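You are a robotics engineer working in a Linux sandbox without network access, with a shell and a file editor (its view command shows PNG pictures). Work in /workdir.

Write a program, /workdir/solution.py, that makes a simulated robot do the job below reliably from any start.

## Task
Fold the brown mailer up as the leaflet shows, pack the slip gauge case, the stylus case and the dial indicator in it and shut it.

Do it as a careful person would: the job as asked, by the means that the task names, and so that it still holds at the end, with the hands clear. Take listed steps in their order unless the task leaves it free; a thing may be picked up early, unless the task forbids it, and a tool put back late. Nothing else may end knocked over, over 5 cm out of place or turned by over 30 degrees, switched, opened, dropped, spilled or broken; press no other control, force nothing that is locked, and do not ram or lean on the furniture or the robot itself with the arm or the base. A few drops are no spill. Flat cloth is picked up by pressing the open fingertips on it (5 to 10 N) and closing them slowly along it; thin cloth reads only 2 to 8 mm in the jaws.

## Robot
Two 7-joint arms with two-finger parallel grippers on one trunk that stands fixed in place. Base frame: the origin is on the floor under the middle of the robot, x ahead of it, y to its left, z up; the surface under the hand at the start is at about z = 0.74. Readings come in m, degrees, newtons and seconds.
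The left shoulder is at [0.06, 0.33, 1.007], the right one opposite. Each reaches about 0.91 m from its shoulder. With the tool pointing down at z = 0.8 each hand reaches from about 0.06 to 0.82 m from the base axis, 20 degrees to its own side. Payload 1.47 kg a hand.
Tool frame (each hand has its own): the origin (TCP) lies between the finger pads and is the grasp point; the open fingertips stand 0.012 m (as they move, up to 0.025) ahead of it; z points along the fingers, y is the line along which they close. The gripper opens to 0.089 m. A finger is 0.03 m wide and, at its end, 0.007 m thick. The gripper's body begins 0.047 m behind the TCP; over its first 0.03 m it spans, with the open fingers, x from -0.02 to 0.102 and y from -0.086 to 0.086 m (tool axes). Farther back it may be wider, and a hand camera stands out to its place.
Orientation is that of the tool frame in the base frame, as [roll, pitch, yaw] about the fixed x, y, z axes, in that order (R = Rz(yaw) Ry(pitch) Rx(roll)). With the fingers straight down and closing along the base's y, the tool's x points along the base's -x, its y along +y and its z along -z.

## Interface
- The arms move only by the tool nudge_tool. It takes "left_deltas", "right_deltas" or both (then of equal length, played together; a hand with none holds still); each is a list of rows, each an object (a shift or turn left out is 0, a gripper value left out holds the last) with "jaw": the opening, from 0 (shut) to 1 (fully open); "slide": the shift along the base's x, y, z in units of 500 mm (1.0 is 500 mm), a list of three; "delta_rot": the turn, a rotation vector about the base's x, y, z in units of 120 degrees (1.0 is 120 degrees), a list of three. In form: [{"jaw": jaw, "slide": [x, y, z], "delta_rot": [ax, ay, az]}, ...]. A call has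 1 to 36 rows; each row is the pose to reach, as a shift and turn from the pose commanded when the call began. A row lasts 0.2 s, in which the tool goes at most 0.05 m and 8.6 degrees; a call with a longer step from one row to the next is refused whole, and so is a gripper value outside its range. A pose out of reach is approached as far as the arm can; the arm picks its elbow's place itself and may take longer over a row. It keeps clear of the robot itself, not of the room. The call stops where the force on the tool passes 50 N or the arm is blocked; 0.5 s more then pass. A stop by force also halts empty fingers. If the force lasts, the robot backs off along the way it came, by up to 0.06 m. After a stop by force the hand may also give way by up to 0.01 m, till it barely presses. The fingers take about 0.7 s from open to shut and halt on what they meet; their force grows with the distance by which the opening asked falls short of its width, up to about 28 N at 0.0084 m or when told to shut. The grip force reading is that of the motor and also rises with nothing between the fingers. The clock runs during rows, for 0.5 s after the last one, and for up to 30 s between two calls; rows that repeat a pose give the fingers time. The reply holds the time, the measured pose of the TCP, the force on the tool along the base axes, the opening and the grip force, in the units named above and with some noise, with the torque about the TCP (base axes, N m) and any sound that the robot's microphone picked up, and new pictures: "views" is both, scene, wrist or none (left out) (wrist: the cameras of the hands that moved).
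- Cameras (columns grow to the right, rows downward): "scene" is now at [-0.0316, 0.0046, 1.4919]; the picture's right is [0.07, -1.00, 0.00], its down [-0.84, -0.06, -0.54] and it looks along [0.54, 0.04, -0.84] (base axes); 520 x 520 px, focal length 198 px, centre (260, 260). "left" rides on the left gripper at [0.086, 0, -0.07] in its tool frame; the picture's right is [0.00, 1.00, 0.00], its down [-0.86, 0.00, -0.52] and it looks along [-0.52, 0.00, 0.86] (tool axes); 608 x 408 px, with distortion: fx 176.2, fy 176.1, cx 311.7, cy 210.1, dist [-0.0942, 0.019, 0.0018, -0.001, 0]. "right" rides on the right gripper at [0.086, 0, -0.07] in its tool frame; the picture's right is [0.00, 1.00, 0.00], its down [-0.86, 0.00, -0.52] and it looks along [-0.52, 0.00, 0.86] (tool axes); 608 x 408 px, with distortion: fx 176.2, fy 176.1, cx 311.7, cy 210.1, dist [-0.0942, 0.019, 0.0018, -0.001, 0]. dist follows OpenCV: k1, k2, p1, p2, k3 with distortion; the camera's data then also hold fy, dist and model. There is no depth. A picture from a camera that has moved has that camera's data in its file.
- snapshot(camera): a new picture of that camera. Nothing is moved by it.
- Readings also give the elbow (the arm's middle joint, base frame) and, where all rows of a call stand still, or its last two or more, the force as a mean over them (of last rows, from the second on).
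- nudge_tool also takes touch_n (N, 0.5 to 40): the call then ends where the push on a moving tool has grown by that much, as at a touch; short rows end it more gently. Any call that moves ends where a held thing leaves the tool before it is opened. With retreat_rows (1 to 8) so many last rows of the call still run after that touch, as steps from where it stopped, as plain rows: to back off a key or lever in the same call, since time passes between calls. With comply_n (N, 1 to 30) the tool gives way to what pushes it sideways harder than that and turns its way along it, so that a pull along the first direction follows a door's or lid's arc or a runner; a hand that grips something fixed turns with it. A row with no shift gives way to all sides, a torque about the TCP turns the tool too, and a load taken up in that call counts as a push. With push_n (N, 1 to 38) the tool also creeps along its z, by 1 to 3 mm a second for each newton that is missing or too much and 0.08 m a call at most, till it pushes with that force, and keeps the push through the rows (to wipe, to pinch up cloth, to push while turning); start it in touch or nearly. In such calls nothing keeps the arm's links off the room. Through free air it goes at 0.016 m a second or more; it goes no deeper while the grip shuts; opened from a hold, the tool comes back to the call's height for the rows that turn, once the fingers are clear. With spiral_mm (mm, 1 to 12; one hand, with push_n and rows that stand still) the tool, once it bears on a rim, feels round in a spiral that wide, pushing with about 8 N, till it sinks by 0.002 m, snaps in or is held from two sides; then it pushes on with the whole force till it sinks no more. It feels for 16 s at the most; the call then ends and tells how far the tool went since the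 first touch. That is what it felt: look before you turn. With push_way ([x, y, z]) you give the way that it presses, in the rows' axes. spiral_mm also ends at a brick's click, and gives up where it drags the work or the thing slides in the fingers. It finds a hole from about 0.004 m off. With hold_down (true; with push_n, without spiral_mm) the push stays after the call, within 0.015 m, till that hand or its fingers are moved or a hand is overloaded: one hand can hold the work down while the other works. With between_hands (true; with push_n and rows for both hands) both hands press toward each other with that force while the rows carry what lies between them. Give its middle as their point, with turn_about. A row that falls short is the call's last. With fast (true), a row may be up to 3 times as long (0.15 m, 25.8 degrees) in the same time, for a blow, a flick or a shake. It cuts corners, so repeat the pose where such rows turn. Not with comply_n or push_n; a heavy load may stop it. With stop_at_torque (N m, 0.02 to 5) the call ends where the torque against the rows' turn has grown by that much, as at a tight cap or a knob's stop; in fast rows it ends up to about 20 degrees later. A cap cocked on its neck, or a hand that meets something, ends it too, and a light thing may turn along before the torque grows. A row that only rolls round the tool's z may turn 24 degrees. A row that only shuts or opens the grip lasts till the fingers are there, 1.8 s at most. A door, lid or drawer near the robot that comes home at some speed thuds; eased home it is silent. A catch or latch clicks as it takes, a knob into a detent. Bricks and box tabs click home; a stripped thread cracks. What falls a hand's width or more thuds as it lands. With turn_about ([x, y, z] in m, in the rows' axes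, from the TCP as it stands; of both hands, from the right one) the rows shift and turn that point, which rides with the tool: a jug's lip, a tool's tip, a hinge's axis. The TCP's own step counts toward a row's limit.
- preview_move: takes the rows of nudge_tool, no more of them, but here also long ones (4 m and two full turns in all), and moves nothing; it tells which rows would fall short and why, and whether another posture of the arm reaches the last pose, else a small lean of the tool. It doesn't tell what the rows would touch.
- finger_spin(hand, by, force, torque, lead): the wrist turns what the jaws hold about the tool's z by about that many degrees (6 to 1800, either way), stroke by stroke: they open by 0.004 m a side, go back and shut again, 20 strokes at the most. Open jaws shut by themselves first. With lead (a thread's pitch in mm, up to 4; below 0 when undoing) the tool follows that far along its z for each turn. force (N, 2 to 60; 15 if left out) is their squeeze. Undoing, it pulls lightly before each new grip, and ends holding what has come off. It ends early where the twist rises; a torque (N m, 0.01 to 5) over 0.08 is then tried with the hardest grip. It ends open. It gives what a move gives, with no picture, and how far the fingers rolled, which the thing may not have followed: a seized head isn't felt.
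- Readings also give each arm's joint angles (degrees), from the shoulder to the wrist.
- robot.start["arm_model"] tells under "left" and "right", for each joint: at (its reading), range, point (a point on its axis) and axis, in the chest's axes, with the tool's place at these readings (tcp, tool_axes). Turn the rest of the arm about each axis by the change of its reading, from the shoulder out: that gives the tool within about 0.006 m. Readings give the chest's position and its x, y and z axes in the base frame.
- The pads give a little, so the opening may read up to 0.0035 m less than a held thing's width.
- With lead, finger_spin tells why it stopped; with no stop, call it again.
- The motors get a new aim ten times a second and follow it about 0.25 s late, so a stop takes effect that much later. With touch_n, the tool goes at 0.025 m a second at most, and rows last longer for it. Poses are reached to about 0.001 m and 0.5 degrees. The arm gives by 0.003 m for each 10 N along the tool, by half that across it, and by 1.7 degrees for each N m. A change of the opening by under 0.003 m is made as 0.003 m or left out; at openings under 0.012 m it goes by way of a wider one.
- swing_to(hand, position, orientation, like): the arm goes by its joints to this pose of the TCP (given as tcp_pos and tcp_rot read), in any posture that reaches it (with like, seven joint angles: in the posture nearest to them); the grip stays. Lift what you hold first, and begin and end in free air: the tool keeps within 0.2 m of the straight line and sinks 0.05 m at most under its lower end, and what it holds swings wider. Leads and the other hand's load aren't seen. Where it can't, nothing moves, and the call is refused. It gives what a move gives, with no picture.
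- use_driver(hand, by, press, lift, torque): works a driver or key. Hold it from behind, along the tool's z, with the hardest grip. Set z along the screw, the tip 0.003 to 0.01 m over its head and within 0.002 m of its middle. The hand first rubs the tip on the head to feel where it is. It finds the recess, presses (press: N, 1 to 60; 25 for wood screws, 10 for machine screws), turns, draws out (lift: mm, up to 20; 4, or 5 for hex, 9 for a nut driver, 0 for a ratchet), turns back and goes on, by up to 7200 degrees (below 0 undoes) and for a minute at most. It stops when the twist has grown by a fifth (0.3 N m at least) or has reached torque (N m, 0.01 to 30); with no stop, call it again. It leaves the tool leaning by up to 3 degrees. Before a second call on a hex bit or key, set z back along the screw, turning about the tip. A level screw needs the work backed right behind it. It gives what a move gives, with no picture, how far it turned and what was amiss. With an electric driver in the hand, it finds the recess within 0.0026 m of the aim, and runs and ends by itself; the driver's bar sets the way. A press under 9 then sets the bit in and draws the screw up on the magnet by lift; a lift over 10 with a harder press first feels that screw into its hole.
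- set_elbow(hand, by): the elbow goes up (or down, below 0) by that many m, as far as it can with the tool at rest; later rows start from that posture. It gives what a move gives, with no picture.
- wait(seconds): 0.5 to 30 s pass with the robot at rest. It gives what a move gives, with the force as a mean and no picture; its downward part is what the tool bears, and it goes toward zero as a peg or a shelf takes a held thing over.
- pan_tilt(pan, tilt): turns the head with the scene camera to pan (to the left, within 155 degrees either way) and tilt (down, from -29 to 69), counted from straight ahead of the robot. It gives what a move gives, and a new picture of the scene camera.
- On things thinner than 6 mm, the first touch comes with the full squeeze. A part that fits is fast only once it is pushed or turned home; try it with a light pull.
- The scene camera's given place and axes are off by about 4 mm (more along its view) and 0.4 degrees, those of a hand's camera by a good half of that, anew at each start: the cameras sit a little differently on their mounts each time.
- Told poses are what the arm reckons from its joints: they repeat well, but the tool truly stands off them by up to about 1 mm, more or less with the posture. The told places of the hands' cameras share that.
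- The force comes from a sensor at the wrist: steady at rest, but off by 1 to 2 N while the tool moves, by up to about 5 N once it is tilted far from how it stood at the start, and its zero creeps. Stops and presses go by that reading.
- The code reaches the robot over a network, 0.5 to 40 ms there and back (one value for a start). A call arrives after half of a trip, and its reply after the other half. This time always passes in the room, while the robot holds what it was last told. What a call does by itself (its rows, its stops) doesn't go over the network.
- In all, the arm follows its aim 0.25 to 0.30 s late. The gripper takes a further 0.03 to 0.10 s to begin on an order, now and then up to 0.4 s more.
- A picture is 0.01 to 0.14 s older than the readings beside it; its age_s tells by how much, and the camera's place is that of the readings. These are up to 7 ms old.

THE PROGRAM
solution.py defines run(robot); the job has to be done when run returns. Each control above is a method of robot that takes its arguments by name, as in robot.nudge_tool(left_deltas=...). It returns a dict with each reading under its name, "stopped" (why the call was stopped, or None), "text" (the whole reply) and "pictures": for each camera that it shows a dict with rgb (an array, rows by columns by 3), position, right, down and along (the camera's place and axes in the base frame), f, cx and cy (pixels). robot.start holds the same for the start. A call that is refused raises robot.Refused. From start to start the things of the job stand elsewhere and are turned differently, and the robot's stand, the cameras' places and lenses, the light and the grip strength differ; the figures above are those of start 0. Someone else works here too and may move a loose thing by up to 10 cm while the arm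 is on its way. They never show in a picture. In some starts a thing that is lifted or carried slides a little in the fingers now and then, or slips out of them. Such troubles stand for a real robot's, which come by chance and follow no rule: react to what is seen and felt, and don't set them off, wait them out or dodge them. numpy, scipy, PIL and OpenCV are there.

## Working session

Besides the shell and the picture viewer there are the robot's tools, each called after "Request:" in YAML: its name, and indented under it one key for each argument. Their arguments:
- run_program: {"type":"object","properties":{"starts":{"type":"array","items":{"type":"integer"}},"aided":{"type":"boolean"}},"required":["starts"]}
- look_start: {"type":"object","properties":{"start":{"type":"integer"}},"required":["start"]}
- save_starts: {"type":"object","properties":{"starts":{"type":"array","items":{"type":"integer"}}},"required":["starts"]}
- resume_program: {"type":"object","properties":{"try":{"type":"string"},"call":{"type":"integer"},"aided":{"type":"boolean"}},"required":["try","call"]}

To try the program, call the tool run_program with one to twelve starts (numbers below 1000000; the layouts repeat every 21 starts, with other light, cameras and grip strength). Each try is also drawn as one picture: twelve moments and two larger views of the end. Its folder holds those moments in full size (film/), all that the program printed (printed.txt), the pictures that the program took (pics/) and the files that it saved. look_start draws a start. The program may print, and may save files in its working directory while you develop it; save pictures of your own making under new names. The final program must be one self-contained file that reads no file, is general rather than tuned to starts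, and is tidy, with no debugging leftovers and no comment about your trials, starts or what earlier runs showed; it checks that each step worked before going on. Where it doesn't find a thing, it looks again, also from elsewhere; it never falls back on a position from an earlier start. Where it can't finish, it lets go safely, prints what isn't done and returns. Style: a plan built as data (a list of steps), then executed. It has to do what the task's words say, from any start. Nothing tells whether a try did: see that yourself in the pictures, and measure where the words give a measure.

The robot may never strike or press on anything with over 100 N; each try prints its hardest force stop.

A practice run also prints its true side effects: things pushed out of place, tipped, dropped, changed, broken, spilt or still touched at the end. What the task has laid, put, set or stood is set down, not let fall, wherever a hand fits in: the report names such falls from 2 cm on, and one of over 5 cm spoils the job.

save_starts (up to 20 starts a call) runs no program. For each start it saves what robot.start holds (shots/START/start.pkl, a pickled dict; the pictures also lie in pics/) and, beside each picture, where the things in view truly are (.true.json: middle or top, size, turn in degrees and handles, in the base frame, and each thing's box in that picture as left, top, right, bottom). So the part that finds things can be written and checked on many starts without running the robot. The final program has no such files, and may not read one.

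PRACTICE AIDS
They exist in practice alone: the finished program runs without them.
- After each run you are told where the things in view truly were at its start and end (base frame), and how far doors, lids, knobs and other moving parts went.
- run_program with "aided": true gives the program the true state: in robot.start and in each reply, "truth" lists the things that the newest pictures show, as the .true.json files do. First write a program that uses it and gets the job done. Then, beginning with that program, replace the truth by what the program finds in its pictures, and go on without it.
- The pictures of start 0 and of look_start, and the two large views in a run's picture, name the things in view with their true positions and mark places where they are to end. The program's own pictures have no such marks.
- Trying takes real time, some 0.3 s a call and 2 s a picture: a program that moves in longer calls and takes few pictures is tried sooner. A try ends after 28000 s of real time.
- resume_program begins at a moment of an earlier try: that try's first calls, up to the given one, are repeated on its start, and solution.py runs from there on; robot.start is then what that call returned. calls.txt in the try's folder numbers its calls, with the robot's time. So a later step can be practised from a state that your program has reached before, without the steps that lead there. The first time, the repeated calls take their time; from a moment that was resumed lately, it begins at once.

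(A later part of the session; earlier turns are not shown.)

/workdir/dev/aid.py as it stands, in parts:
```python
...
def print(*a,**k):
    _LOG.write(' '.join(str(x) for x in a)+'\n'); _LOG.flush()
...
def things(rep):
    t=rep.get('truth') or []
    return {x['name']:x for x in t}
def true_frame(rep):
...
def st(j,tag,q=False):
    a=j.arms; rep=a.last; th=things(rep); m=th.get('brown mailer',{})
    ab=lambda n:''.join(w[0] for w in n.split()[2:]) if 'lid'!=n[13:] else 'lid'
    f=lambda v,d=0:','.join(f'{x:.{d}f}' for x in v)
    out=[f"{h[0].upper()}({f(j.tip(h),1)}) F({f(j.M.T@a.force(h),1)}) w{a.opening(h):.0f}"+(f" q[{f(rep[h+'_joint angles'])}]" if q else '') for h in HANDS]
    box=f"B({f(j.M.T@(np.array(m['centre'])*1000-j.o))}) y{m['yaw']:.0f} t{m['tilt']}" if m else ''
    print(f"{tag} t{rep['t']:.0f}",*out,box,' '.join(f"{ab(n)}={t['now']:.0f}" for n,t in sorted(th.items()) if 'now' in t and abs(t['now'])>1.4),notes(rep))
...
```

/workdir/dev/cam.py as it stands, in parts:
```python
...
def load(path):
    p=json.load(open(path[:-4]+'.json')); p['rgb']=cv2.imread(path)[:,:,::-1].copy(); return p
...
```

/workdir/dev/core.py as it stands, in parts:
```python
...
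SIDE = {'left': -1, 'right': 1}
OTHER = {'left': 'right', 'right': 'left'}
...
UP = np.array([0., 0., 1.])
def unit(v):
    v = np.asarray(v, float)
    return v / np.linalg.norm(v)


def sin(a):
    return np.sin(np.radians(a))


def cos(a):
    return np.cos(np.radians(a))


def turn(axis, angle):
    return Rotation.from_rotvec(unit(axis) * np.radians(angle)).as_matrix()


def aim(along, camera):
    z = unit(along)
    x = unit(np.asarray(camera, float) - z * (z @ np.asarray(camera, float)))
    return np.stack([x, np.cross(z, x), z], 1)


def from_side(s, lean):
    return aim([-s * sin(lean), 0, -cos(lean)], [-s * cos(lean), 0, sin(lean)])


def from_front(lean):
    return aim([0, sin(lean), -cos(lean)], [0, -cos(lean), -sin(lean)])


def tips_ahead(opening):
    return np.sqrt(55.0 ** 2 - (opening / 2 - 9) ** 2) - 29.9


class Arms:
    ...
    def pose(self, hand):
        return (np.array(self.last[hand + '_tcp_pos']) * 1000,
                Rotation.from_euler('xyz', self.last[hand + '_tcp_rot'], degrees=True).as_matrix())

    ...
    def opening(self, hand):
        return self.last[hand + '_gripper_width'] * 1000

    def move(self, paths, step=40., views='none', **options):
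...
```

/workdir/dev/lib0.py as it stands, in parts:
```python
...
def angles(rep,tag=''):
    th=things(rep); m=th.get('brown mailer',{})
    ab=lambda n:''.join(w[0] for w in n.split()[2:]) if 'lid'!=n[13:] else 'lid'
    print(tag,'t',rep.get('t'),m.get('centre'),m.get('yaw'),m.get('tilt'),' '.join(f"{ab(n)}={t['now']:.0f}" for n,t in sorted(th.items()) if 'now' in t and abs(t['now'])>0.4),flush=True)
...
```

```bash
cd /workdir; ls; ls dev runs; cat dev/core.py dev/aid.py dev/job.py dev/e3.py dev/mk.sh dev/last.sh dev/cam.py
```

```text
dev
pics
runs
shots
solution.py
start0
dev:
aid.py
cam.py
core.py
e1.py
e2.py
e3.py
job.py
last.sh
lib0.py
mk.sh

runs:
002_start0
003_start17
004_start17
005_start10
006_start10
007_start10
008_start10
009_start10
010_start10
import numpy as np
import cv2
from scipy.spatial.transform import Rotation

HANDS = ('left', 'right')
SIDE = {'left': -1, 'right': 1}
OTHER = {'left': 'right', 'right': 'left'}
FULL = 88.8
UP = np.array([0., 0., 1.])


def unit(v):
    v = np.asarray(v, float)
    return v / np.linalg.norm(v)


def sin(a):
    return np.sin(np.radians(a))


def cos(a):
    return np.cos(np.radians(a))


def turn(axis, angle):
    return Rotation.from_rotvec(unit(axis) * np.radians(angle)).as_matrix()


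def aim(along, camera):
    z = unit(along)
    x = unit(np.asarray(camera, float) - z * (z @ np.asarray(camera, float)))
    return np.stack([x, np.cross(z, x), z], 1)


def from_side(s, lean):
    return aim([-s * sin(lean), 0, -cos(lean)], [-s * cos(lean), 0, sin(lean)])


def from_front(lean):
    return aim([0, sin(lean), -cos(lean)], [0, -cos(lean), -sin(lean)])


def tips_ahead(opening):
    return np.sqrt(55.0 ** 2 - (opening / 2 - 9) ** 2) - 29.9


class Arms:
    def __init__(self, robot):
        self.robot = robot
        self.last = robot.start
        self.goal = {h: self.pose(h) for h in HANDS}
        self.pictures = dict(robot.start.get('pictures') or {})
        self.sounds = []

    def pose(self, hand):
        return (np.array(self.last[hand + '_tcp_pos']) * 1000,
                Rotation.from_euler('xyz', self.last[hand + '_tcp_rot'], degrees=True).as_matrix())

    def force(self, hand):
        return np.array(self.last[hand + '_contact_force'])

    def opening(self, hand):
        return self.last[hand + '_gripper_width'] * 1000

    def move(self, paths, step=40., views='none', **options):
        rows = {h: [] for h in paths}
        at = {h: self.goal[h] for h in paths}
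        for points in zip(*paths.values()):
            legs = {}
            for h, (p, R, jaw) in zip(paths, points):
                p = at[h][0] if p is None else p
                R = at[h][1] if R is None else R
                legs[h] = (p, R, jaw, Rotation.from_matrix(R @ at[h][1].T).as_rotvec())
            n = max(1, *(int(np.ceil(max(np.linalg.norm(p - at[h][0]) / step, np.degrees(np.linalg.norm(v)) / 8.3)))
                         for h, (p, R, jaw, v) in legs.items()))
            for h, (p, R, jaw, v) in legs.items():
                rows[h] += [(at[h][0] + (p - at[h][0]) * k / n,
                             Rotation.from_rotvec(v * k / n).as_matrix() @ at[h][1], jaw) for k in range(1, n + 1)]
                at[h] = (p, R)
        count = len(next(iter(rows.values())))
        for first in range(0, count, 36):
            deltas = {}
            for h in paths:
                p0, R0 = self.goal[h]
                deltas[h + '_deltas'] = [
                    {'slide': ((p - p0) / 500).tolist(),
                     'delta_rot': (np.degrees(Rotation.from_matrix(R @ R0.T).as_rotvec()) / 120).tolist(),
                     **({} if jaw is None else {'jaw': float(np.clip(jaw / FULL, 0, 1))})}
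                    for p, R, jaw in rows[h][first:first + 36]]
            self.last = self.robot.nudge_tool(views=views if first + 36 >= count else 'none', **deltas, **options)
            self.pictures.update(self.last.get('pictures') or {})
            arrived = not self.last['stopped']
            for h in paths:
                self.goal[h] = rows[h][first:first + 36][-1][:2]
                p, R = self.pose(h)
                miss = np.linalg.norm(p - self.goal[h][0])
                twist = np.degrees(Rotation.from_matrix(R @ self.goal[h][1].T).magnitude())
                free = np.linalg.norm(self.force(h)) < 1.5
                if self.last['stopped'] or 'push_n' in options or miss > 8 or twist > 5 or (free and (miss > 1.3 or twist > 0.8)):
                    if not self.last['stopped'] and 'push_n' not in options and (miss > 8 or twist > 5):
                        arrived = False
                        print('SHORT', h, np.round(p - self.goal[h][0], 1), round(twist, 1), self.last[h + '_joint angles'])
                    self.goal[h] = (p, R)
            if self.last['stopped'] and 'as much' not in self.last['stopped']:
                print('STOPPED', self.last['stopped'])
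            if not arrived:
                return False
        return True

import time
np.set_printoptions(precision=4, suppress=True, linewidth=200)
_LOG=open('log.txt','w'); _T0=time.time()
def print(*a,**k):
    _LOG.write(' '.join(str(x) for x in a)+'\n'); _LOG.flush()
PARTS={'back wall':(0,94.2),'front wall':(0,-94),'left back ear':(-122.5,92.6),'left front ear':(-122.5,-92.6),'right back ear':(122.5,92.6),'right front ear':(122.5,-92.6),'left inner wall':(-202,0),'right inner wall':(202,0),'left lid wing':(-111.4,187.3),'right lid wing':(111.4,187.3),'left outer wall':(-131,0),'right outer wall':(131,0),'left wall top':(-166.8,0),'right wall top':(166.8,0),'lid':(0,186.6),'tuck flap':(0,275.3),'':(0,0)}
PIV={'back wall':(0,61.5),'front wall':(0,-61.5),'left outer wall':(-98.3,0),'right outer wall':(98.3,0)}
def things(rep):
    t=rep.get('truth') or []
    return {x['name']:x for x in t}
def true_frame(rep):
    th=things(rep); A=[];B=[]
    m=th['brown mailer']
    flat=all(abs(t.get('now',0))<2 for t in th.values())
    for n,c in PARTS.items():
        k=('brown mailer '+n).strip()
        if k in th and (flat or n=='' or ('wall' in n and n.split()[0] in('left','right') and abs(th[k]['centre'][2]-m['centre'][2])<0.002)): A.append(c); B.append(th[k]['centre'][:2])
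        if k in th and n in PIV: A.append(PIV[n]); B.append(th[k]['pivot'][:2])
    A=np.array(A,float);B=np.array(B)*1000; a=A-A.mean(0); c=B-B.mean(0)
    w=3e4; y0=np.radians(m['yaw'])
    y=np.arctan2((a[:,0]*c[:,1]-a[:,1]*c[:,0]).sum()+w*np.sin(y0)*0.2,(a*c).sum()+w*np.cos(y0)*0.2); R=turn(UP,np.degrees(y))[:2,:2]
    return np.array([*(B.mean(0)-R@A.mean(0)),740.]),np.degrees(y)
def notes(rep):
    return ' '.join(l for l in rep['text'].split('\n') if not l.startswith(('left_','right_','chest','head','t:','left joints','right joints','stopped in','stops so')))
def st(j,tag,q=False):
    a=j.arms; rep=a.last; th=things(rep); m=th.get('brown mailer',{})
    ab=lambda n:''.join(w[0] for w in n.split()[2:]) if 'lid'!=n[13:] else 'lid'
    f=lambda v,d=0:','.join(f'{x:.{d}f}' for x in v)
    out=[f"{h[0].upper()}({f(j.tip(h),1)}) F({f(j.M.T@a.force(h),1)}) w{a.opening(h):.0f}"+(f" q[{f(rep[h+'_joint angles'])}]" if q else '') for h in HANDS]
    box=f"B({f(j.M.T@(np.array(m['centre'])*1000-j.o))}) y{m['yaw']:.0f} t{m['tilt']}" if m else ''
    print(f"{tag} t{rep['t']:.0f}",*out,box,' '.join(f"{ab(n)}={t['now']:.0f}" for n,t in sorted(th.items()) if 'now' in t and abs(t['now'])>1.4),notes(rep))
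def tang(j,name): return things(j.arms.last).get('brown mailer '+name,{}).get('now',np.nan)

HALF_X, HALF_Y, WALL = 98.3, 61.5, 65.0
AXIS_Z = 1.5


class Job:
    def __init__(self, robot):
        self.robot = robot
        self.arms = Arms(robot)
        self.set_frame(*true_frame(robot.start))

    def set_frame(self, origin, yaw):
        self.o, self.yaw, self.M = np.array(origin, float), yaw, turn(UP, yaw)

    def locate(self):
        self.set_frame(*true_frame(self.arms.last))

    def at(self, tip, R, opening=0., jaw=True):
        R = self.M @ R
        return (self.o + self.M @ np.asarray(tip, float) - R[:, 2] * tips_ahead(opening), R, opening if jaw else None)

    def against(self, point, push, R):
        push = unit(push)
        return self.at(np.asarray(point, float) - push * (15 * abs(push @ R[:, 0]) + 4 * abs(push @ R[:, 1])), R)

    def tip(self, hand):
        p, R = self.arms.pose(hand)
        return self.M.T @ (p + R[:, 2] * tips_ahead(self.arms.opening(hand)) - self.o)

    def shifted(self, hand, by, jaw=None):
        return (self.arms.goal[hand][0] + self.M @ np.asarray(by, float), None, jaw)

    def go(self, hand, *points, **options):
        return self.arms.move({hand: points}, **options)

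    def both(self, left, right, **options):
        return self.arms.move({'left': left, 'right': right}, **options)

    def press(self, hand, force, way=(0, 0, -1), rows=5, **options):
        return self.go(hand, *[(None, None, None)] * rows, push_n=force, push_way=(self.M @ unit(way)).tolist(), **options)

    def hold_floor(self, hand, spot, R, opening=0., force=22):
        low = 3 + 15 * abs(R[2, 0])
        self.go(hand, self.at([*spot, low + 40], R, opening), self.at([*spot, low + 3], R, opening))
        self.go(hand, self.at([*spot, low - 5], R, opening), touch_n=3, step=1.2)
        self.press(hand, force, hold_down=True)

    def prise(self, hand, edge, inward, hinge_y, R, force, angle, stages):
        """Lift a flat flap by friction on its cut edge."""
        edge, inward = np.array([*edge, 0.4]), unit([*inward, 0])
        s = np.sign(edge[1] - hinge_y)
        radius = abs(edge[1] - hinge_y)
        self.go(hand, self.at(edge - inward * 23 + 25 * UP, R), self.at(edge - inward * 21 + 2 * UP, R))
        self.go(hand, self.at(edge - inward * 19, R), step=2)
        self.go(hand, self.at(edge - inward * 8, R), touch_n=2, step=1.2); st(self, 'edge')
        self.press(hand, force, inward); st(self, 'push')
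        arc = lambda a: np.array([0, s * radius * cos(a), radius * sin(a)])
        marks = np.linspace(0, angle, stages + 1)
        for a0, a1 in zip(marks, marks[1:]):
            way = turn([s, 0, 0], a0) @ inward
            self.go(hand, *[self.shifted(hand, arc(a) - arc(a0)) for a in np.linspace(a0, a1, 5)[1:]],
                    push_n=force, push_way=(self.M @ way).tolist()); st(self, 'arc')
        self.go(hand, *[self.shifted(hand, arc(a) - arc(angle)) for a in np.linspace(angle, angle * 0.6, 4)[1:]], push_n=force / 2, push_way=(self.M @ way).tolist()); st(self, 'back')
        self.go(hand, self.shifted(hand, [0, s * 12, 12])); st(self, 'off')

    def slide_to(self, origin, yaw):
        R = from_front(0)
        self.both([self.at([0, 0, 80], R, FULL)], [(np.array([450., -300, 950]), turn(UP, -90) @ from_side(1, 0), 0)])
        self.hold_floor('left', (0, 0), R, FULL, 15)
        p0, R0 = self.arms.goal['left']
        D = turn(UP, yaw - self.yaw)
        self.go('left', (np.array(origin) + D @ (p0 - self.o), D @ R0, None), step=15, push_n=15, push_way=[0, 0, -1])
        self.go('left', self.shifted('left', [0, 0, 40]), views='wrist')
        self.locate(); st(self, 'slid'); print(self.o, self.yaw)

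    def back_wall(self):
        R = aim([0, 0, -1], [0.32, 0.95, 0])
        self.both([self.at([-10, -20, 50], from_front(32), 0)], [self.at([126, 250, 60], R)]); st(self, 'ready', True)
        self.hold_floor('left', (-10, -20), from_front(32)); st(self, 'hold')
        self.locate()
        self.prise('right', (118, 226.5), (-0.32, -0.95), HALF_Y, R, 5.5, 52, 4)
        R = from_side(1, 68)
        self.go('right', self.at([230, 230, 130], from_side(1, 20)), self.at([190, 205, 60], R), self.at([170, 205, 17], R), views='wrist'); st(self, 'side', True)
        def spot(a, r=140):
            return [122, HALF_Y + r * cos(a), AXIS_Z + r * sin(a)]
        self.go('right', self.at([122, 200, 17], R), *[self.at(spot(a), R) for a in range(14, 100, 7)], step=20); st(self, 'swept', True)
        for end in (100, 108, 114):
            self.go('right', *[self.at(spot(a), R) for a in np.linspace(end - 40, end, 7)], step=20); st(self, f'over{end}')
            self.go('right', *[self.at(spot(a), R) for a in np.linspace(end, end - 45, 5)], step=30); st(self, 'rel')
        self.go('right', self.at([200, 130, 140], R), views='both')
def run(robot):
    j=Job(robot)
    j.slide_to([470,0,740],-90)
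    j.back_wall()
#!/bin/bash
cd /workdir/dev; cat core.py aid.py job.py $1 > ../solution.py; python3 -m py_compile ../solution.py && rm -rf ../__pycache__; date +%T
#!/bin/bash
cd /workdir; d=$(ls -d runs/* | tail -1); echo $d; date +%T; f=$(find $d -name log.txt); head -${1:-200} $f | cut -c1-${2:-260}
import numpy as np, cv2, pickle, json
def project(pic, P):
    P=np.asarray(P,float); d=P-np.asarray(pic['position'])
    z=d@np.asarray(pic['along']); x=d@np.asarray(pic['right'])/z; y=d@np.asarray(pic['down'])/z
    if 'dist' in pic:
        k1,k2,p1,p2,k3=pic['dist']; r2=x*x+y*y; s=1+k1*r2+k2*r2*r2+k3*r2**3
        x,y=x*s+2*p1*x*y+p2*(r2+2*x*x), y*s+p1*(r2+2*y*y)+2*p2*x*y
    return np.stack([pic['cx']+pic['f']*x, pic['cy']+pic.get('fy',pic['f'])*y],-1)
def rays(pic, uv):
    uv=np.asarray(uv,float).reshape(-1,1,2)
    K=np.array([[pic['f'],0,pic['cx']],[0,pic.get('fy',pic['f']),pic['cy']],[0,0,1]])
    n=cv2.undistortPointsIter(uv,K,np.asarray(pic.get('dist',np.zeros(5)),float),None,None,(3,50,1e-9)).reshape(-1,2)
    return n[:,:1]*np.asarray(pic['right'])+n[:,1:]*np.asarray(pic['down'])+np.asarray(pic['along'])
def onplane(pic,uv,z):
    r=rays(pic,uv); p=np.asarray(pic['position']); return p+r*((z-p[2])/r[:,2:3])
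def load(path):
    p=json.load(open(path[:-4]+'.json')); p['rgb']=cv2.imread(path)[:,:,::-1].copy(); return p
def rectify(pic,origin,ex,ey,xr,yr,res):
    xs=np.arange(xr[0],xr[1],res); ys=np.arange(yr[1],yr[0],-res)
    X,Y=np.meshgrid(xs,ys); P=np.asarray(origin)+X[...,None]*np.asarray(ex)+Y[...,None]*np.asarray(ey)
    uv=project(pic,P).astype(np.float32)
    return cv2.remap(pic['rgb'],uv[...,0],uv[...,1],cv2.INTER_CUBIC)
```

View /workdir/start0/pics/000_scene.png

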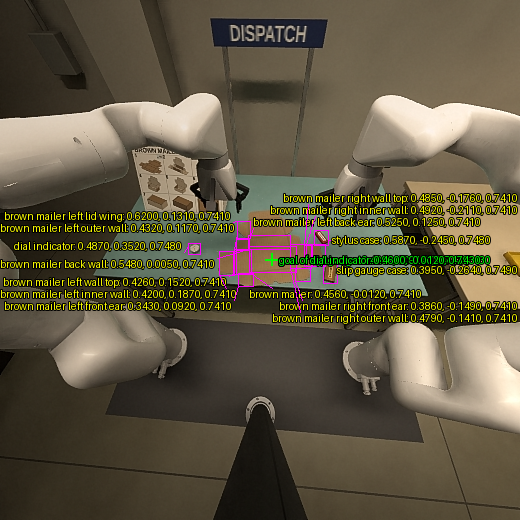

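```bash
cd /workdir; ls runs/010_start10 runs/010_start10/* | head -60; ./dev/last.sh 60 240; ls pics
```

```text
runs/010_start10/calls.txt
runs/010_start10/film.png
runs/010_start10/log.txt
runs/010_start10/printed.txt
runs/010_start10/solution.py

runs/010_start10:
calls.txt
film
film.png
log.txt
pics
printed.txt
solution.py

runs/010_start10/film:
00_0s.png
01_6s.png
02_13s.png
03_19s.png
04_24s.png
05_29s.png
06_29s.png
07_35s.png
08_42s.png
09_48s.png
10_53s.png
11_53s.png

runs/010_start10/pics:
000_left.json
000_left.png
000_right.json
000_right.png
000_scene.json
000_scene.png
007_left.json
007_left.png
026_right.json
026_right.png
037_right.json
037_right.png
037_scene.json
037_scene.png
runs/010_start10
08:52:58
STOPPED stopped in row 1 (left hand): the held thing left the tool; the commanded pose is now the measured one
slid t10 L(16.7,-11.7,32.0) F(0.1,-0.2,0.0) w89 R(316.7,6.6,185.3) F(-0.2,-0.0,0.1) w0 B(0,-0,2) y-97 t0  
[483.4669  15.2117 740.    ] -97.30070103778515
ready t14 L(-10.5,-20.0,49.7) F(0.6,0.2,-0.2) w0 q[87,18,-52,140,-58,3,-89] R(126.5,250.1,60.1) F(-0.0,0.1,0.3) w0 q[38,60,-43,61,38,72,26] B(0,-0,2) y-97 t0  
hold t18 L(-9.7,-19.5,10.4) F(-4.0,-6.9,22.6) w0 R(126.0,249.2,60.2) F(-0.1,-0.2,0.1) w0 B(0,1,1) y-97 t0  
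edge t21 L(-9.8,-19.6,10.4) F(-3.8,-6.6,22.7) w0 R(124.2,243.2,0.9) F(0.0,1.3,0.3) w0 B(0,0,1) y-97 t0  
push t22 L(-9.8,-19.6,10.4) F(-3.9,-6.6,22.7) w0 R(124.2,243.3,1.7) F(1.1,5.6,0.0) w0 B(0,0,1) y-97 t0  
arc t24 L(-9.8,-19.6,10.4) F(-4.0,-6.7,22.5) w0 R(124.4,238.6,37.7) F(0.4,3.4,-0.5) w0 B(0,0,1) y-97 t0 bw=8 lid=6 rlw=4 
arc t25 L(-9.7,-19.5,10.4) F(-3.8,-5.9,21.8) w0 R(123.1,224.1,72.0) F(-0.1,0.3,-0.2) w0 B(0,0,1) y-97 t0  
arc t27 L(-9.7,-19.5,10.4) F(-3.6,-6.0,22.3) w0 R(119.8,195.0,100.3) F(-0.2,0.2,-0.1) w0 B(0,0,1) y-97 t0  
arc t28 L(-9.7,-19.4,10.4) F(-3.7,-6.0,22.4) w0 R(116.5,160.3,119.6) F(-0.1,0.1,0.0) w0 B(0,0,1) y-97 t0  
back t29 L(-9.6,-19.4,10.4) F(-3.3,-6.2,22.2) w0 R(114.5,197.5,72.4) F(-0.0,0.2,0.0) w0 B(0,0,1) y-97 t0  
off t30 L(-9.6,-19.4,10.4) F(-3.4,-5.7,21.8) w0 R(114.8,208.9,84.3) F(0.1,0.0,0.1) w0 B(0,0,1) y-97 t0  
side t35 L(-9.5,-19.2,10.5) F(-2.7,-4.8,21.9) w0 q[91,32,-56,139,-53,-8,-87] R(170.1,204.0,16.7) F(0.6,-0.1,0.0) w0 q[-6,53,-2,90,77,74,-141] B(0,0,1) y-97 t0  
swept t39 L(-9.4,-19.1,10.5) F(-2.7,-4.5,21.7) w0 q[91,32,-56,139,-53,-8,-87] R(122.0,41.0,140.2) F(0.6,0.3,0.0) w0 q[-3,14,3,132,82,67,-143] B(0,0,1) y-97 t0  
over100 t42 L(-9.5,-18.9,10.4) F(-2.5,-4.1,21.5) w0 R(122.2,36.2,139.4) F(0.7,0.3,0.2) w0 B(0,0,1) y-97 t0  
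rel t44 L(-9.5,-18.9,10.4) F(-2.6,-4.6,21.8) w0 R(122.8,141.3,115.8) F(0.7,0.2,-0.1) w0 B(0,0,1) y-97 t0  
over108 t46 L(-9.4,-18.9,10.4) F(-2.6,-4.2,21.7) w0 R(122.5,17.3,134.5) F(0.6,0.3,-0.2) w0 B(0,0,1) y-97 t0  
rel t48 L(-9.4,-18.8,10.4) F(-2.4,-4.1,21.2) w0 R(122.6,125.0,125.9) F(0.7,0.4,-0.2) w0 B(0,0,1) y-97 t0  
over114 t50 L(-9.4,-18.8,10.4) F(-2.6,-3.9,21.4) w0 R(121.9,3.5,129.2) F(0.6,0.3,0.0) w0 B(1,0,1) y-97 t0  
rel t52 L(-9.4,-18.8,10.4) F(-2.4,-4.1,21.5) w0 R(122.7,111.7,132.2) F(0.7,0.1,-0.1) w0 B(1,0,1) y-97 t0  
```

View /workdir/runs/010_start10/film.png

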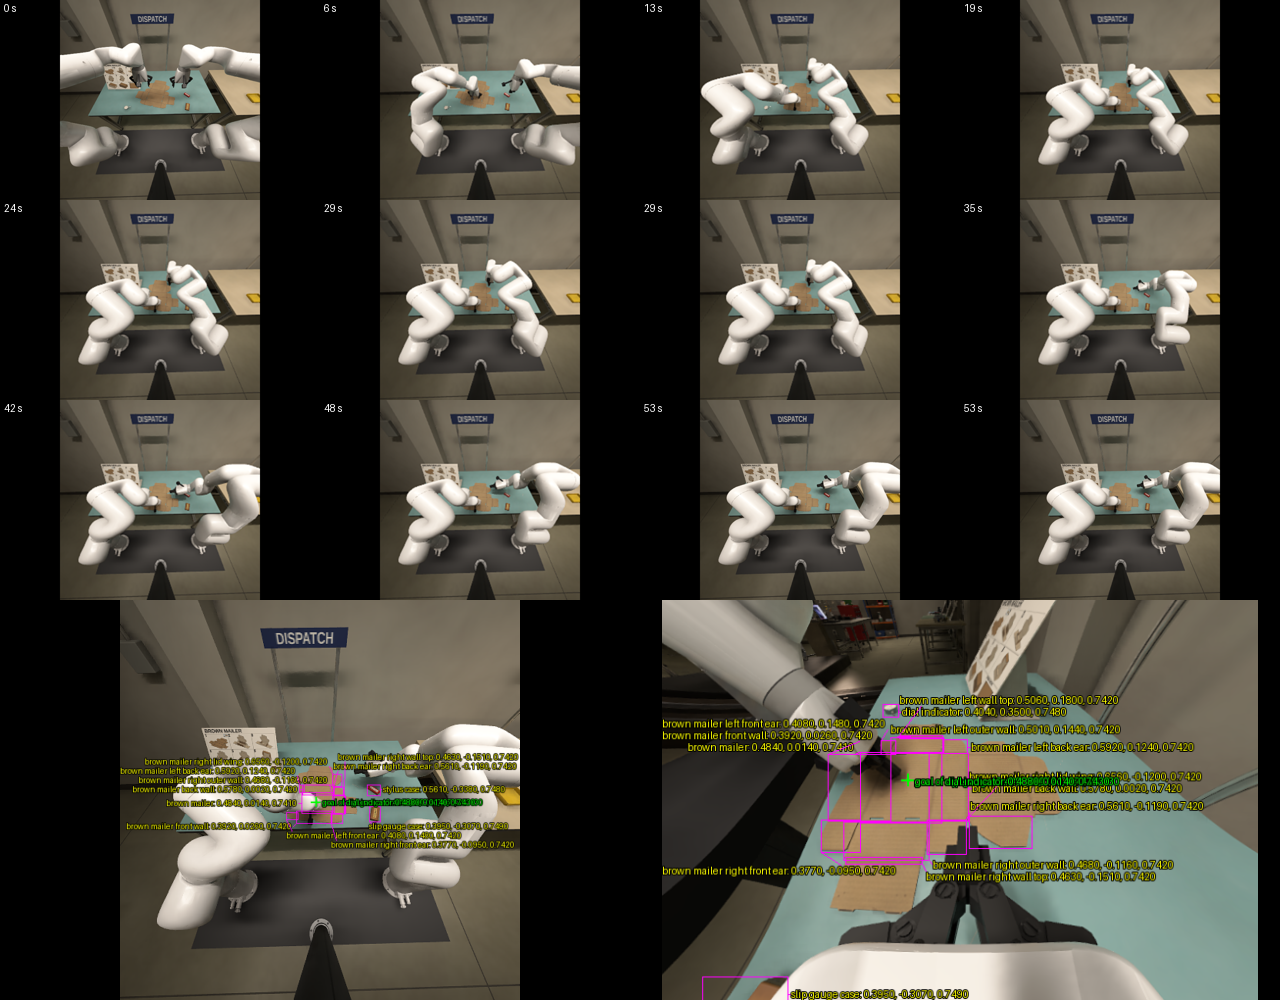

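```bash
cd /workdir; ls runs/00[2-4]*/pics | head -70; cat runs/010_start10/printed.txt | head; cat runs/010_start10/calls.txt | head -8 | cut -c1-200
```

```text
runs/002_start0/pics:
000_left.json
000_left.png
000_right.json
000_right.png
000_scene.json
000_scene.png
001_left.json
001_left.png
002_left.json
002_left.png
003_left.json
003_left.png
005_left.json
005_left.png
006_left.json
006_left.png
007_left.json
007_left.png
009_left.json
009_left.png
010_left.json
010_left.png
011_left.json
011_left.png
013_left.json
013_left.png
015_left.json
015_left.png
015_right.json
015_right.png
015_scene.json
015_scene.png
016_left.json
016_left.png
016_right.json
016_right.png
016_scene.json
016_scene.png
017_left.json
017_left.png
017_right.json
017_right.png
017_scene.json
017_scene.png
018_left.json
018_left.png
018_scene.json
018_scene.png

runs/003_start17/pics:
000_left.json
000_left.png
000_right.json
000_right.png
000_scene.json
000_scene.png
012_left.json
012_left.png
012_scene.json
012_scene.png
013_scene.json
013_scene.png
014_scene.json
014_scene.png
015_scene.json
015_scene.png
016_scene.json
016_scene.png
017_scene.json
1 3.0 s nudge_tool
2 4.1 s nudge_tool
3 5.8 s nudge_tool
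4 7.3 s nudge_tool
5 9.1 s nudge_tool
6 10.1 s nudge_tool
7 13.5 s nudge_tool
8 14.5 s nudge_tool
```

```bash
cd /workdir; python3 -c "
import json
t=json.load(open('shots/10/pics/000_scene.true.json'))
t=t if isinstance(t,list) else t.get('things',t)
for x in t: print({k:v for k,v in x.items() if k not in('box',)})
" | cut -c1-420; cat runs/010_start10/printed.txt | tail -5
```

```text
{'name': 'brown mailer', 'centre': [0.538, 0.05, 0.741], 'size': [0.196, 0.123, 0.003], 'yaw': -105.0, 'tilt': 0, 'foot_top_z': [0.74, 0.743]}
{'name': 'slip gauge case', 'centre': [0.395, -0.307, 0.749], 'size': [0.085, 0.044, 0.018], 'yaw': 161.0, 'tilt': 0, 'foot_top_z': [0.74, 0.758]}
{'name': 'brown mailer inside', 'top': [0.542, 0.049, 0.743], 'size': [0.152, 0.096], 'yaw': -105.0}
{'name': 'stylus case', 'centre': [0.561, -0.338, 0.748], 'size': [0.075, 0.03, 0.017], 'yaw': 43.0, 'tilt': 0, 'foot_top_z': [0.74, 0.757]}
{'name': 'dial indicator', 'centre': [0.404, 0.35, 0.748], 'size': [0.045, 0.073, 0.017], 'yaw': 21.0, 'tilt': 0, 'foot_top_z': [0.74, 0.757]}
{'name': 'brown mailer right inner wall', 'centre': [0.485, -0.145, 0.741], 'handles': [[0.479, -0.168, 0.741]], 'moves': 'turns', 'axis': [-0.97, 0.26, 0.0], 'pivot': [0.494, -0.114, 0.741], 'now': 0.0, 'shut_open': [90.0, 0.0]}
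{'name': 'brown mailer right wall top', 'centre': [0.494, -0.111, 0.741], 'moves': 'turns', 'axis': [-0.97, 0.26, 0.0], 'pivot': [0.495, -0.107, 0.741], 'now': 0.0, 'shut_open': [90.0, 0.0]}
{'name': 'brown mailer front wall', 'centre': [0.447, 0.075, 0.741], 'moves': 'turns', 'axis': [0.26, 0.97, 0.0], 'pivot': [0.478, 0.066, 0.741], 'now': 0.0, 'shut_open': [90.0, 0.0]}
{'name': 'brown mailer left front ear', 'centre': [0.48, 0.193, 0.741], 'handles': [[0.489, 0.213, 0.741]], 'moves': 'turns', 'axis': [0.97, -0.26, 0.0], 'pivot': [0.471, 0.167, 0.741], 'now': -0.0, 'shut_open': [90.0, 0.0]}
{'name': 'brown mailer right outer wall', 'centre': [0.504, -0.076, 0.741], 'moves': 'turns', 'axis': [-0.97, 0.26, 0.0], 'pivot': [0.512, -0.045, 0.741], 'now': 0.0, 'shut_open': [90.0, 0.0]}
{'name': 'brown mailer right front ear', 'centre': [0.416, -0.044, 0.741], 'handles': [[0.415, -0.066, 0.741]], 'moves': 'turns', 'axis': [-0.97, 0.26, 0.0], 'pivot': [0.422, -0.017, 0.741], 'now': -0.0, 'shut_open': [90.0, 0.0]}
{'name': 'brown mailer left outer wall', 'centre': [0.572, 0.177, 0.741], 'moves': 'turns', 'axis': [0.97, -0.26, 0.0], 'pivot': [0.563, 0.145, 0.741], 'now': 0.0, 'shut_open': [90.0, 0.0]}
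{'name': 'brown mailer left wall top', 'centre': [0.581, 0.211, 0.741], 'moves': 'turns', 'axis': [0.97, -0.26, 0.0], 'pivot': [0.58, 0.208, 0.741], 'now': 0.0, 'shut_open': [90.0, 0.0]}
{'name': 'brown mailer right back ear', 'centre': [0.595, -0.092, 0.741], 'handles': [[0.586, -0.112, 0.741]], 'moves': 'turns', 'axis': [-0.97, 0.26, 0.0], 'pivot': [0.605, -0.066, 0.741], 'now': 0.0, 'shut_open': [90.0, 0.0]}
{'name': 'brown mailer left inner wall', 'centre': [0.59, 0.246, 0.741], 'handles': [[0.596, 0.269, 0.741]], 'moves': 'turns', 'axis': [0.97, -0.26, 0.0], 'pivot': [0.582, 0.215, 0.741], 'now': 0.0, 'shut_open': [90.0, 0.0]}
{'name': 'brown mailer back wall', 'centre': [0.629, 0.026, 0.741], 'moves': 'turns', 'axis': [-0.26, -0.97, 0.0], 'pivot': [0.597, 0.034, 0.741], 'now': -0.0, 'shut_open': [90.0, 0.0]}
```

```bash
cd /workdir/dev; cat > model.py <<'EOF'

HALF_X, HALF_Y, WALL, CARD = 98.3, 61.5, 65.0, 3.0
MID = CARD / 2
NAME = {-1: 'left', 1: 'right'}


def flaps():
    """Each flap of the flat blank: its parent, a point of its crease and its outward direction."""
    table = {'front wall': ('base', (0, -HALF_Y), (0, -1)), 'back wall': ('base', (0, HALF_Y), (0, 1)),
             'lid': ('back wall', (0, 126.5), (0, 1)), 'tuck flap': ('lid', (0, 246.2), (0, 1))}
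    for s, side in NAME.items():
        for name, parent, x in (('front ear', 'front wall', 95), ('back ear', 'back wall', 95), ('lid wing', 'lid', 87.3),
                                ('outer wall', 'base', HALF_X), ('wall top', side + ' outer wall', 163.3),
                                ('inner wall', side + ' wall top', 170)):
            table[f'{side} {name}'] = (parent, (s * x, 0), (s, 0))
    return table


FLAPS = flaps()


def rigid(R, p):
    T = np.eye(4)
    T[:3, :3], T[:3, 3] = R, p
    return T


def carry(T, points):
    return np.asarray(points, float) @ T[:3, :3].T + T[:3, 3]


def about(point, axis, angle):
    R = turn(axis, angle)
    return rigid(R, np.asarray(point, float) - R @ np.asarray(point, float))


def folded(name, folds):
    """Takes a flap from its place in the flat blank to its place at these fold angles."""
    if name == 'base':
        return np.eye(4)
    parent, point, outward = FLAPS[name]
    return folded(parent, folds) @ about([*point, MID], np.cross([*outward, 0], UP), folds.get(name, 0))
EOF
cat > job.py <<'EOF'


class Job:
    def __init__(self, robot):
        self.robot = robot
        self.arms = Arms(robot)
        self.folds = {}
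        self.locate()

    def set_frame(self, origin, yaw):
        self.o, self.yaw, self.M = np.array(origin, float), yaw, turn(UP, yaw)

    def locate(self):
        self.set_frame(*true_frame(self.arms.last))

    def at(self, tip, R, opening=0., on=np.eye(4), jaw=True):
        R = self.M @ on[:3, :3] @ R
        return (self.o + self.M @ carry(on, tip) - R[:, 2] * tips_ahead(opening), R, opening if jaw else None)

    def flap(self, name, angle=None):
        return folded(name, self.folds if angle is None else {**self.folds, name: angle})

    def tip(self, hand):
        p, R = self.arms.pose(hand)
        return self.M.T @ (p + R[:, 2] * tips_ahead(self.arms.opening(hand)) - self.o)

    def shifted(self, hand, by, jaw=None):
        return (self.arms.goal[hand][0] + self.M @ np.asarray(by, float), None, jaw)

    def backed(self, hand, by, jaw=None):
        p, R = self.arms.goal[hand]
        return (p - R[:, 2] * by, None, jaw)

    def go(self, hand, *points, **options):
        return self.arms.move({hand: points}, **options)

    def both(self, paths, **options):
        count = max(map(len, paths.values()))
        return self.arms.move({h: list(p) + [(None, None, None)] * (count - len(p)) for h, p in paths.items()}, **options)

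    def jaw(self, hand, opening):
        return self.go(hand, (None, None, opening))

    def press(self, hand, force, way=(0, 0, -1), rows=5, **options):
        return self.go(hand, *[(None, None, None)] * rows, push_n=force, push_way=(self.M @ unit(way)).tolist(), **options)

    def hold_floor(self, hand, spot, R, force=22):
        low = CARD + 15 * abs(R[2, 0]) + 4 * abs(R[2, 1])
        self.go(hand, self.at([*spot, low + 3], R))
        self.go(hand, self.at([*spot, low - 5], R), touch_n=3, step=1.2)
        self.press(hand, force, hold_down=True)

    def front_wall(self, worker):
        holder = OTHER[worker]
        s = SIDE[worker]
        x = 30 * s
        R = from_front(0)
        lean = unit([-s * 0.6, 0.8, 0])
        hold = aim(-lean * sin(25) - UP * cos(25), [-s * 0.8, -0.6, 0] if 0 else lean)
        edge = np.array([x, -HALF_Y - WALL, 0.4])
        Y = np.array([0., 1, 0])
        self.both({holder: [self.at([x - 15 * s, 32, 50], hold)], worker: [self.at(edge - 24 * Y + 50 * UP, R)]}); st(self, 'ready', True)
        self.locate()
        self.hold_floor(holder, (x - 15 * s, 32), hold); st(self, 'hold')
        self.go(worker, self.at(edge - 20 * Y + 3 * UP, R))
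        self.go(worker, self.at(edge - 19 * Y, R), step=2)
        self.go(worker, self.at(edge - 8 * Y, R), touch_n=2, step=1.2); st(self, 'edge')
        self.press(worker, 13, Y); st(self, 'push')
        arc = lambda a: np.array([0, -WALL * cos(a), WALL * sin(a)])
        marks = (0, 12, 26, 42)
        for a0, a1 in zip(marks, marks[1:]):
            way = -unit(arc((a0 + a1) / 2 - 5))
            self.go(worker, *[self.shifted(worker, arc(a) - arc(a0)) for a in np.linspace(a0, a1, 5)[1:]],
                    push_n=13, push_way=(self.M @ way).tolist()); st(self, 'arc')
        self.go(worker, self.shifted(worker, [0, -8, -3]), self.at(edge - 24 * Y + 20 * UP, R), step=12); st(self, 'off')

        def spot(a):
            z = np.clip(WALL * sin(min(a, 90)) - 18, 4, 47)
            return [x, -HALF_Y - 15 - MID - (WALL * cos(a) if a < 90 else (z - MID) * cos(a) / sin(a)), z]
        self.go(worker, self.at(edge - 20 * Y + 4 * UP, R), *[self.at(spot(a), R) for a in np.linspace(20, 115, 11)]); st(self, 'over')
        self.go(worker, self.at(spot(75), R), self.at(spot(75) + 50 * UP, R), step=20); st(self, 'rest')
        self.go(holder, self.shifted(holder, [0, 0, 12]), self.shifted(holder, [-150 * s, 60, 130]))
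        self.folds['front wall'] = 90

    def wall_pinch(self, hand, depth, lean, opening, on=None, x=35):
        s = SIDE[hand]
        R = aim([-s * sin(lean), cos(lean), 0], [-s * cos(lean), -sin(lean), 0])
        return self.at([s * x, -HALF_Y - WALL + depth, MID], R, opening, self.flap('front wall') if on is None else on)

    def bring(self, origin, yaw):
        self.locate()
        self.both({'left': [self.wall_pinch('left', -25, 0, 30)],
                   'right': [(np.array([480., -380, 960]), turn(UP, -90) @ from_side(1, 20), 36)]}); st(self, 'above', True)
        self.go('left', self.wall_pinch('left', 30, 0, 30))
        self.go('left', self.wall_pinch('left', 30, 0, 0)); st(self, 'pinched')
        tilted = lambda a, z: rigid(np.eye(3), z * UP) @ about([0, -HALF_Y, MID], [1, 0, 0], a) @ self.flap('front wall')
        self.go('left', self.wall_pinch('left', 30, 0, 0, tilted(12, 40))); st(self, 'lifted')
        self.set_frame(origin, yaw)
        self.go('left', self.wall_pinch('left', 30, 0, 0, tilted(12, 40)), self.wall_pinch('left', 30, 0, 0, tilted(34, 2)), views='both'); st(self, 'tilted', True)
        print({k: (v['centre'], v.get('now')) for k, v in things(self.arms.last).items()})

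    def back_wall(self):
        def ear(tilt, fold, out=0., opening=0.):
            on = about([0, -HALF_Y, MID], [1, 0, 0], tilt) @ folded('back wall', {'back wall': fold})
            along = np.array([-cos(20), -sin(20), 0])
            return self.at(np.array([120, HALF_Y + 38, MID]) - along * out, aim(along, [0, 1, 0]), opening, on)
        self.go('right', ear(30, 0, 90, 36), ear(27, -3, 55, 36), views='wrist'); st(self, 'beside', True)
        self.go('right', ear(27, -3, 0, 36))
        self.go('right', ear(27, -3, 0, 0)); st(self, 'ear')
        self.jaw('left', 30)
        self.go('left', self.backed('left', 50), self.wall_pinch('left', -70, 35, 30, x=90)); st(self, 'left off', True)
        path = lambda angles: [ear(27 * max(0, 1 - f / 70), f) for f in angles]
        self.go('right', *path(range(7, 71, 9))); st(self, 'mid', True)
        self.go('right', *path(np.linspace(78, 113, 6)), views='both'); st(self, 'over', True)
        self.go('right', *path([105, 97, 89])); st(self, 'back')
        self.go('right', ear(0, 89, 0, 20), ear(0, 89, 60, 20), views='wrist'); st(self, 'rest')
EOF
cat > e4.py <<'EOF'
def run(robot):
    j=Job(robot)
    j.front_wall('left')
    j.bring([480,0,740],-90)
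    j.back_wall()
EOF
sed -i 's/cat core.py aid.py job.py/cat core.py model.py aid.py job.py/' mk.sh; ./mk.sh e4.py
```

```text
09:02:03
```

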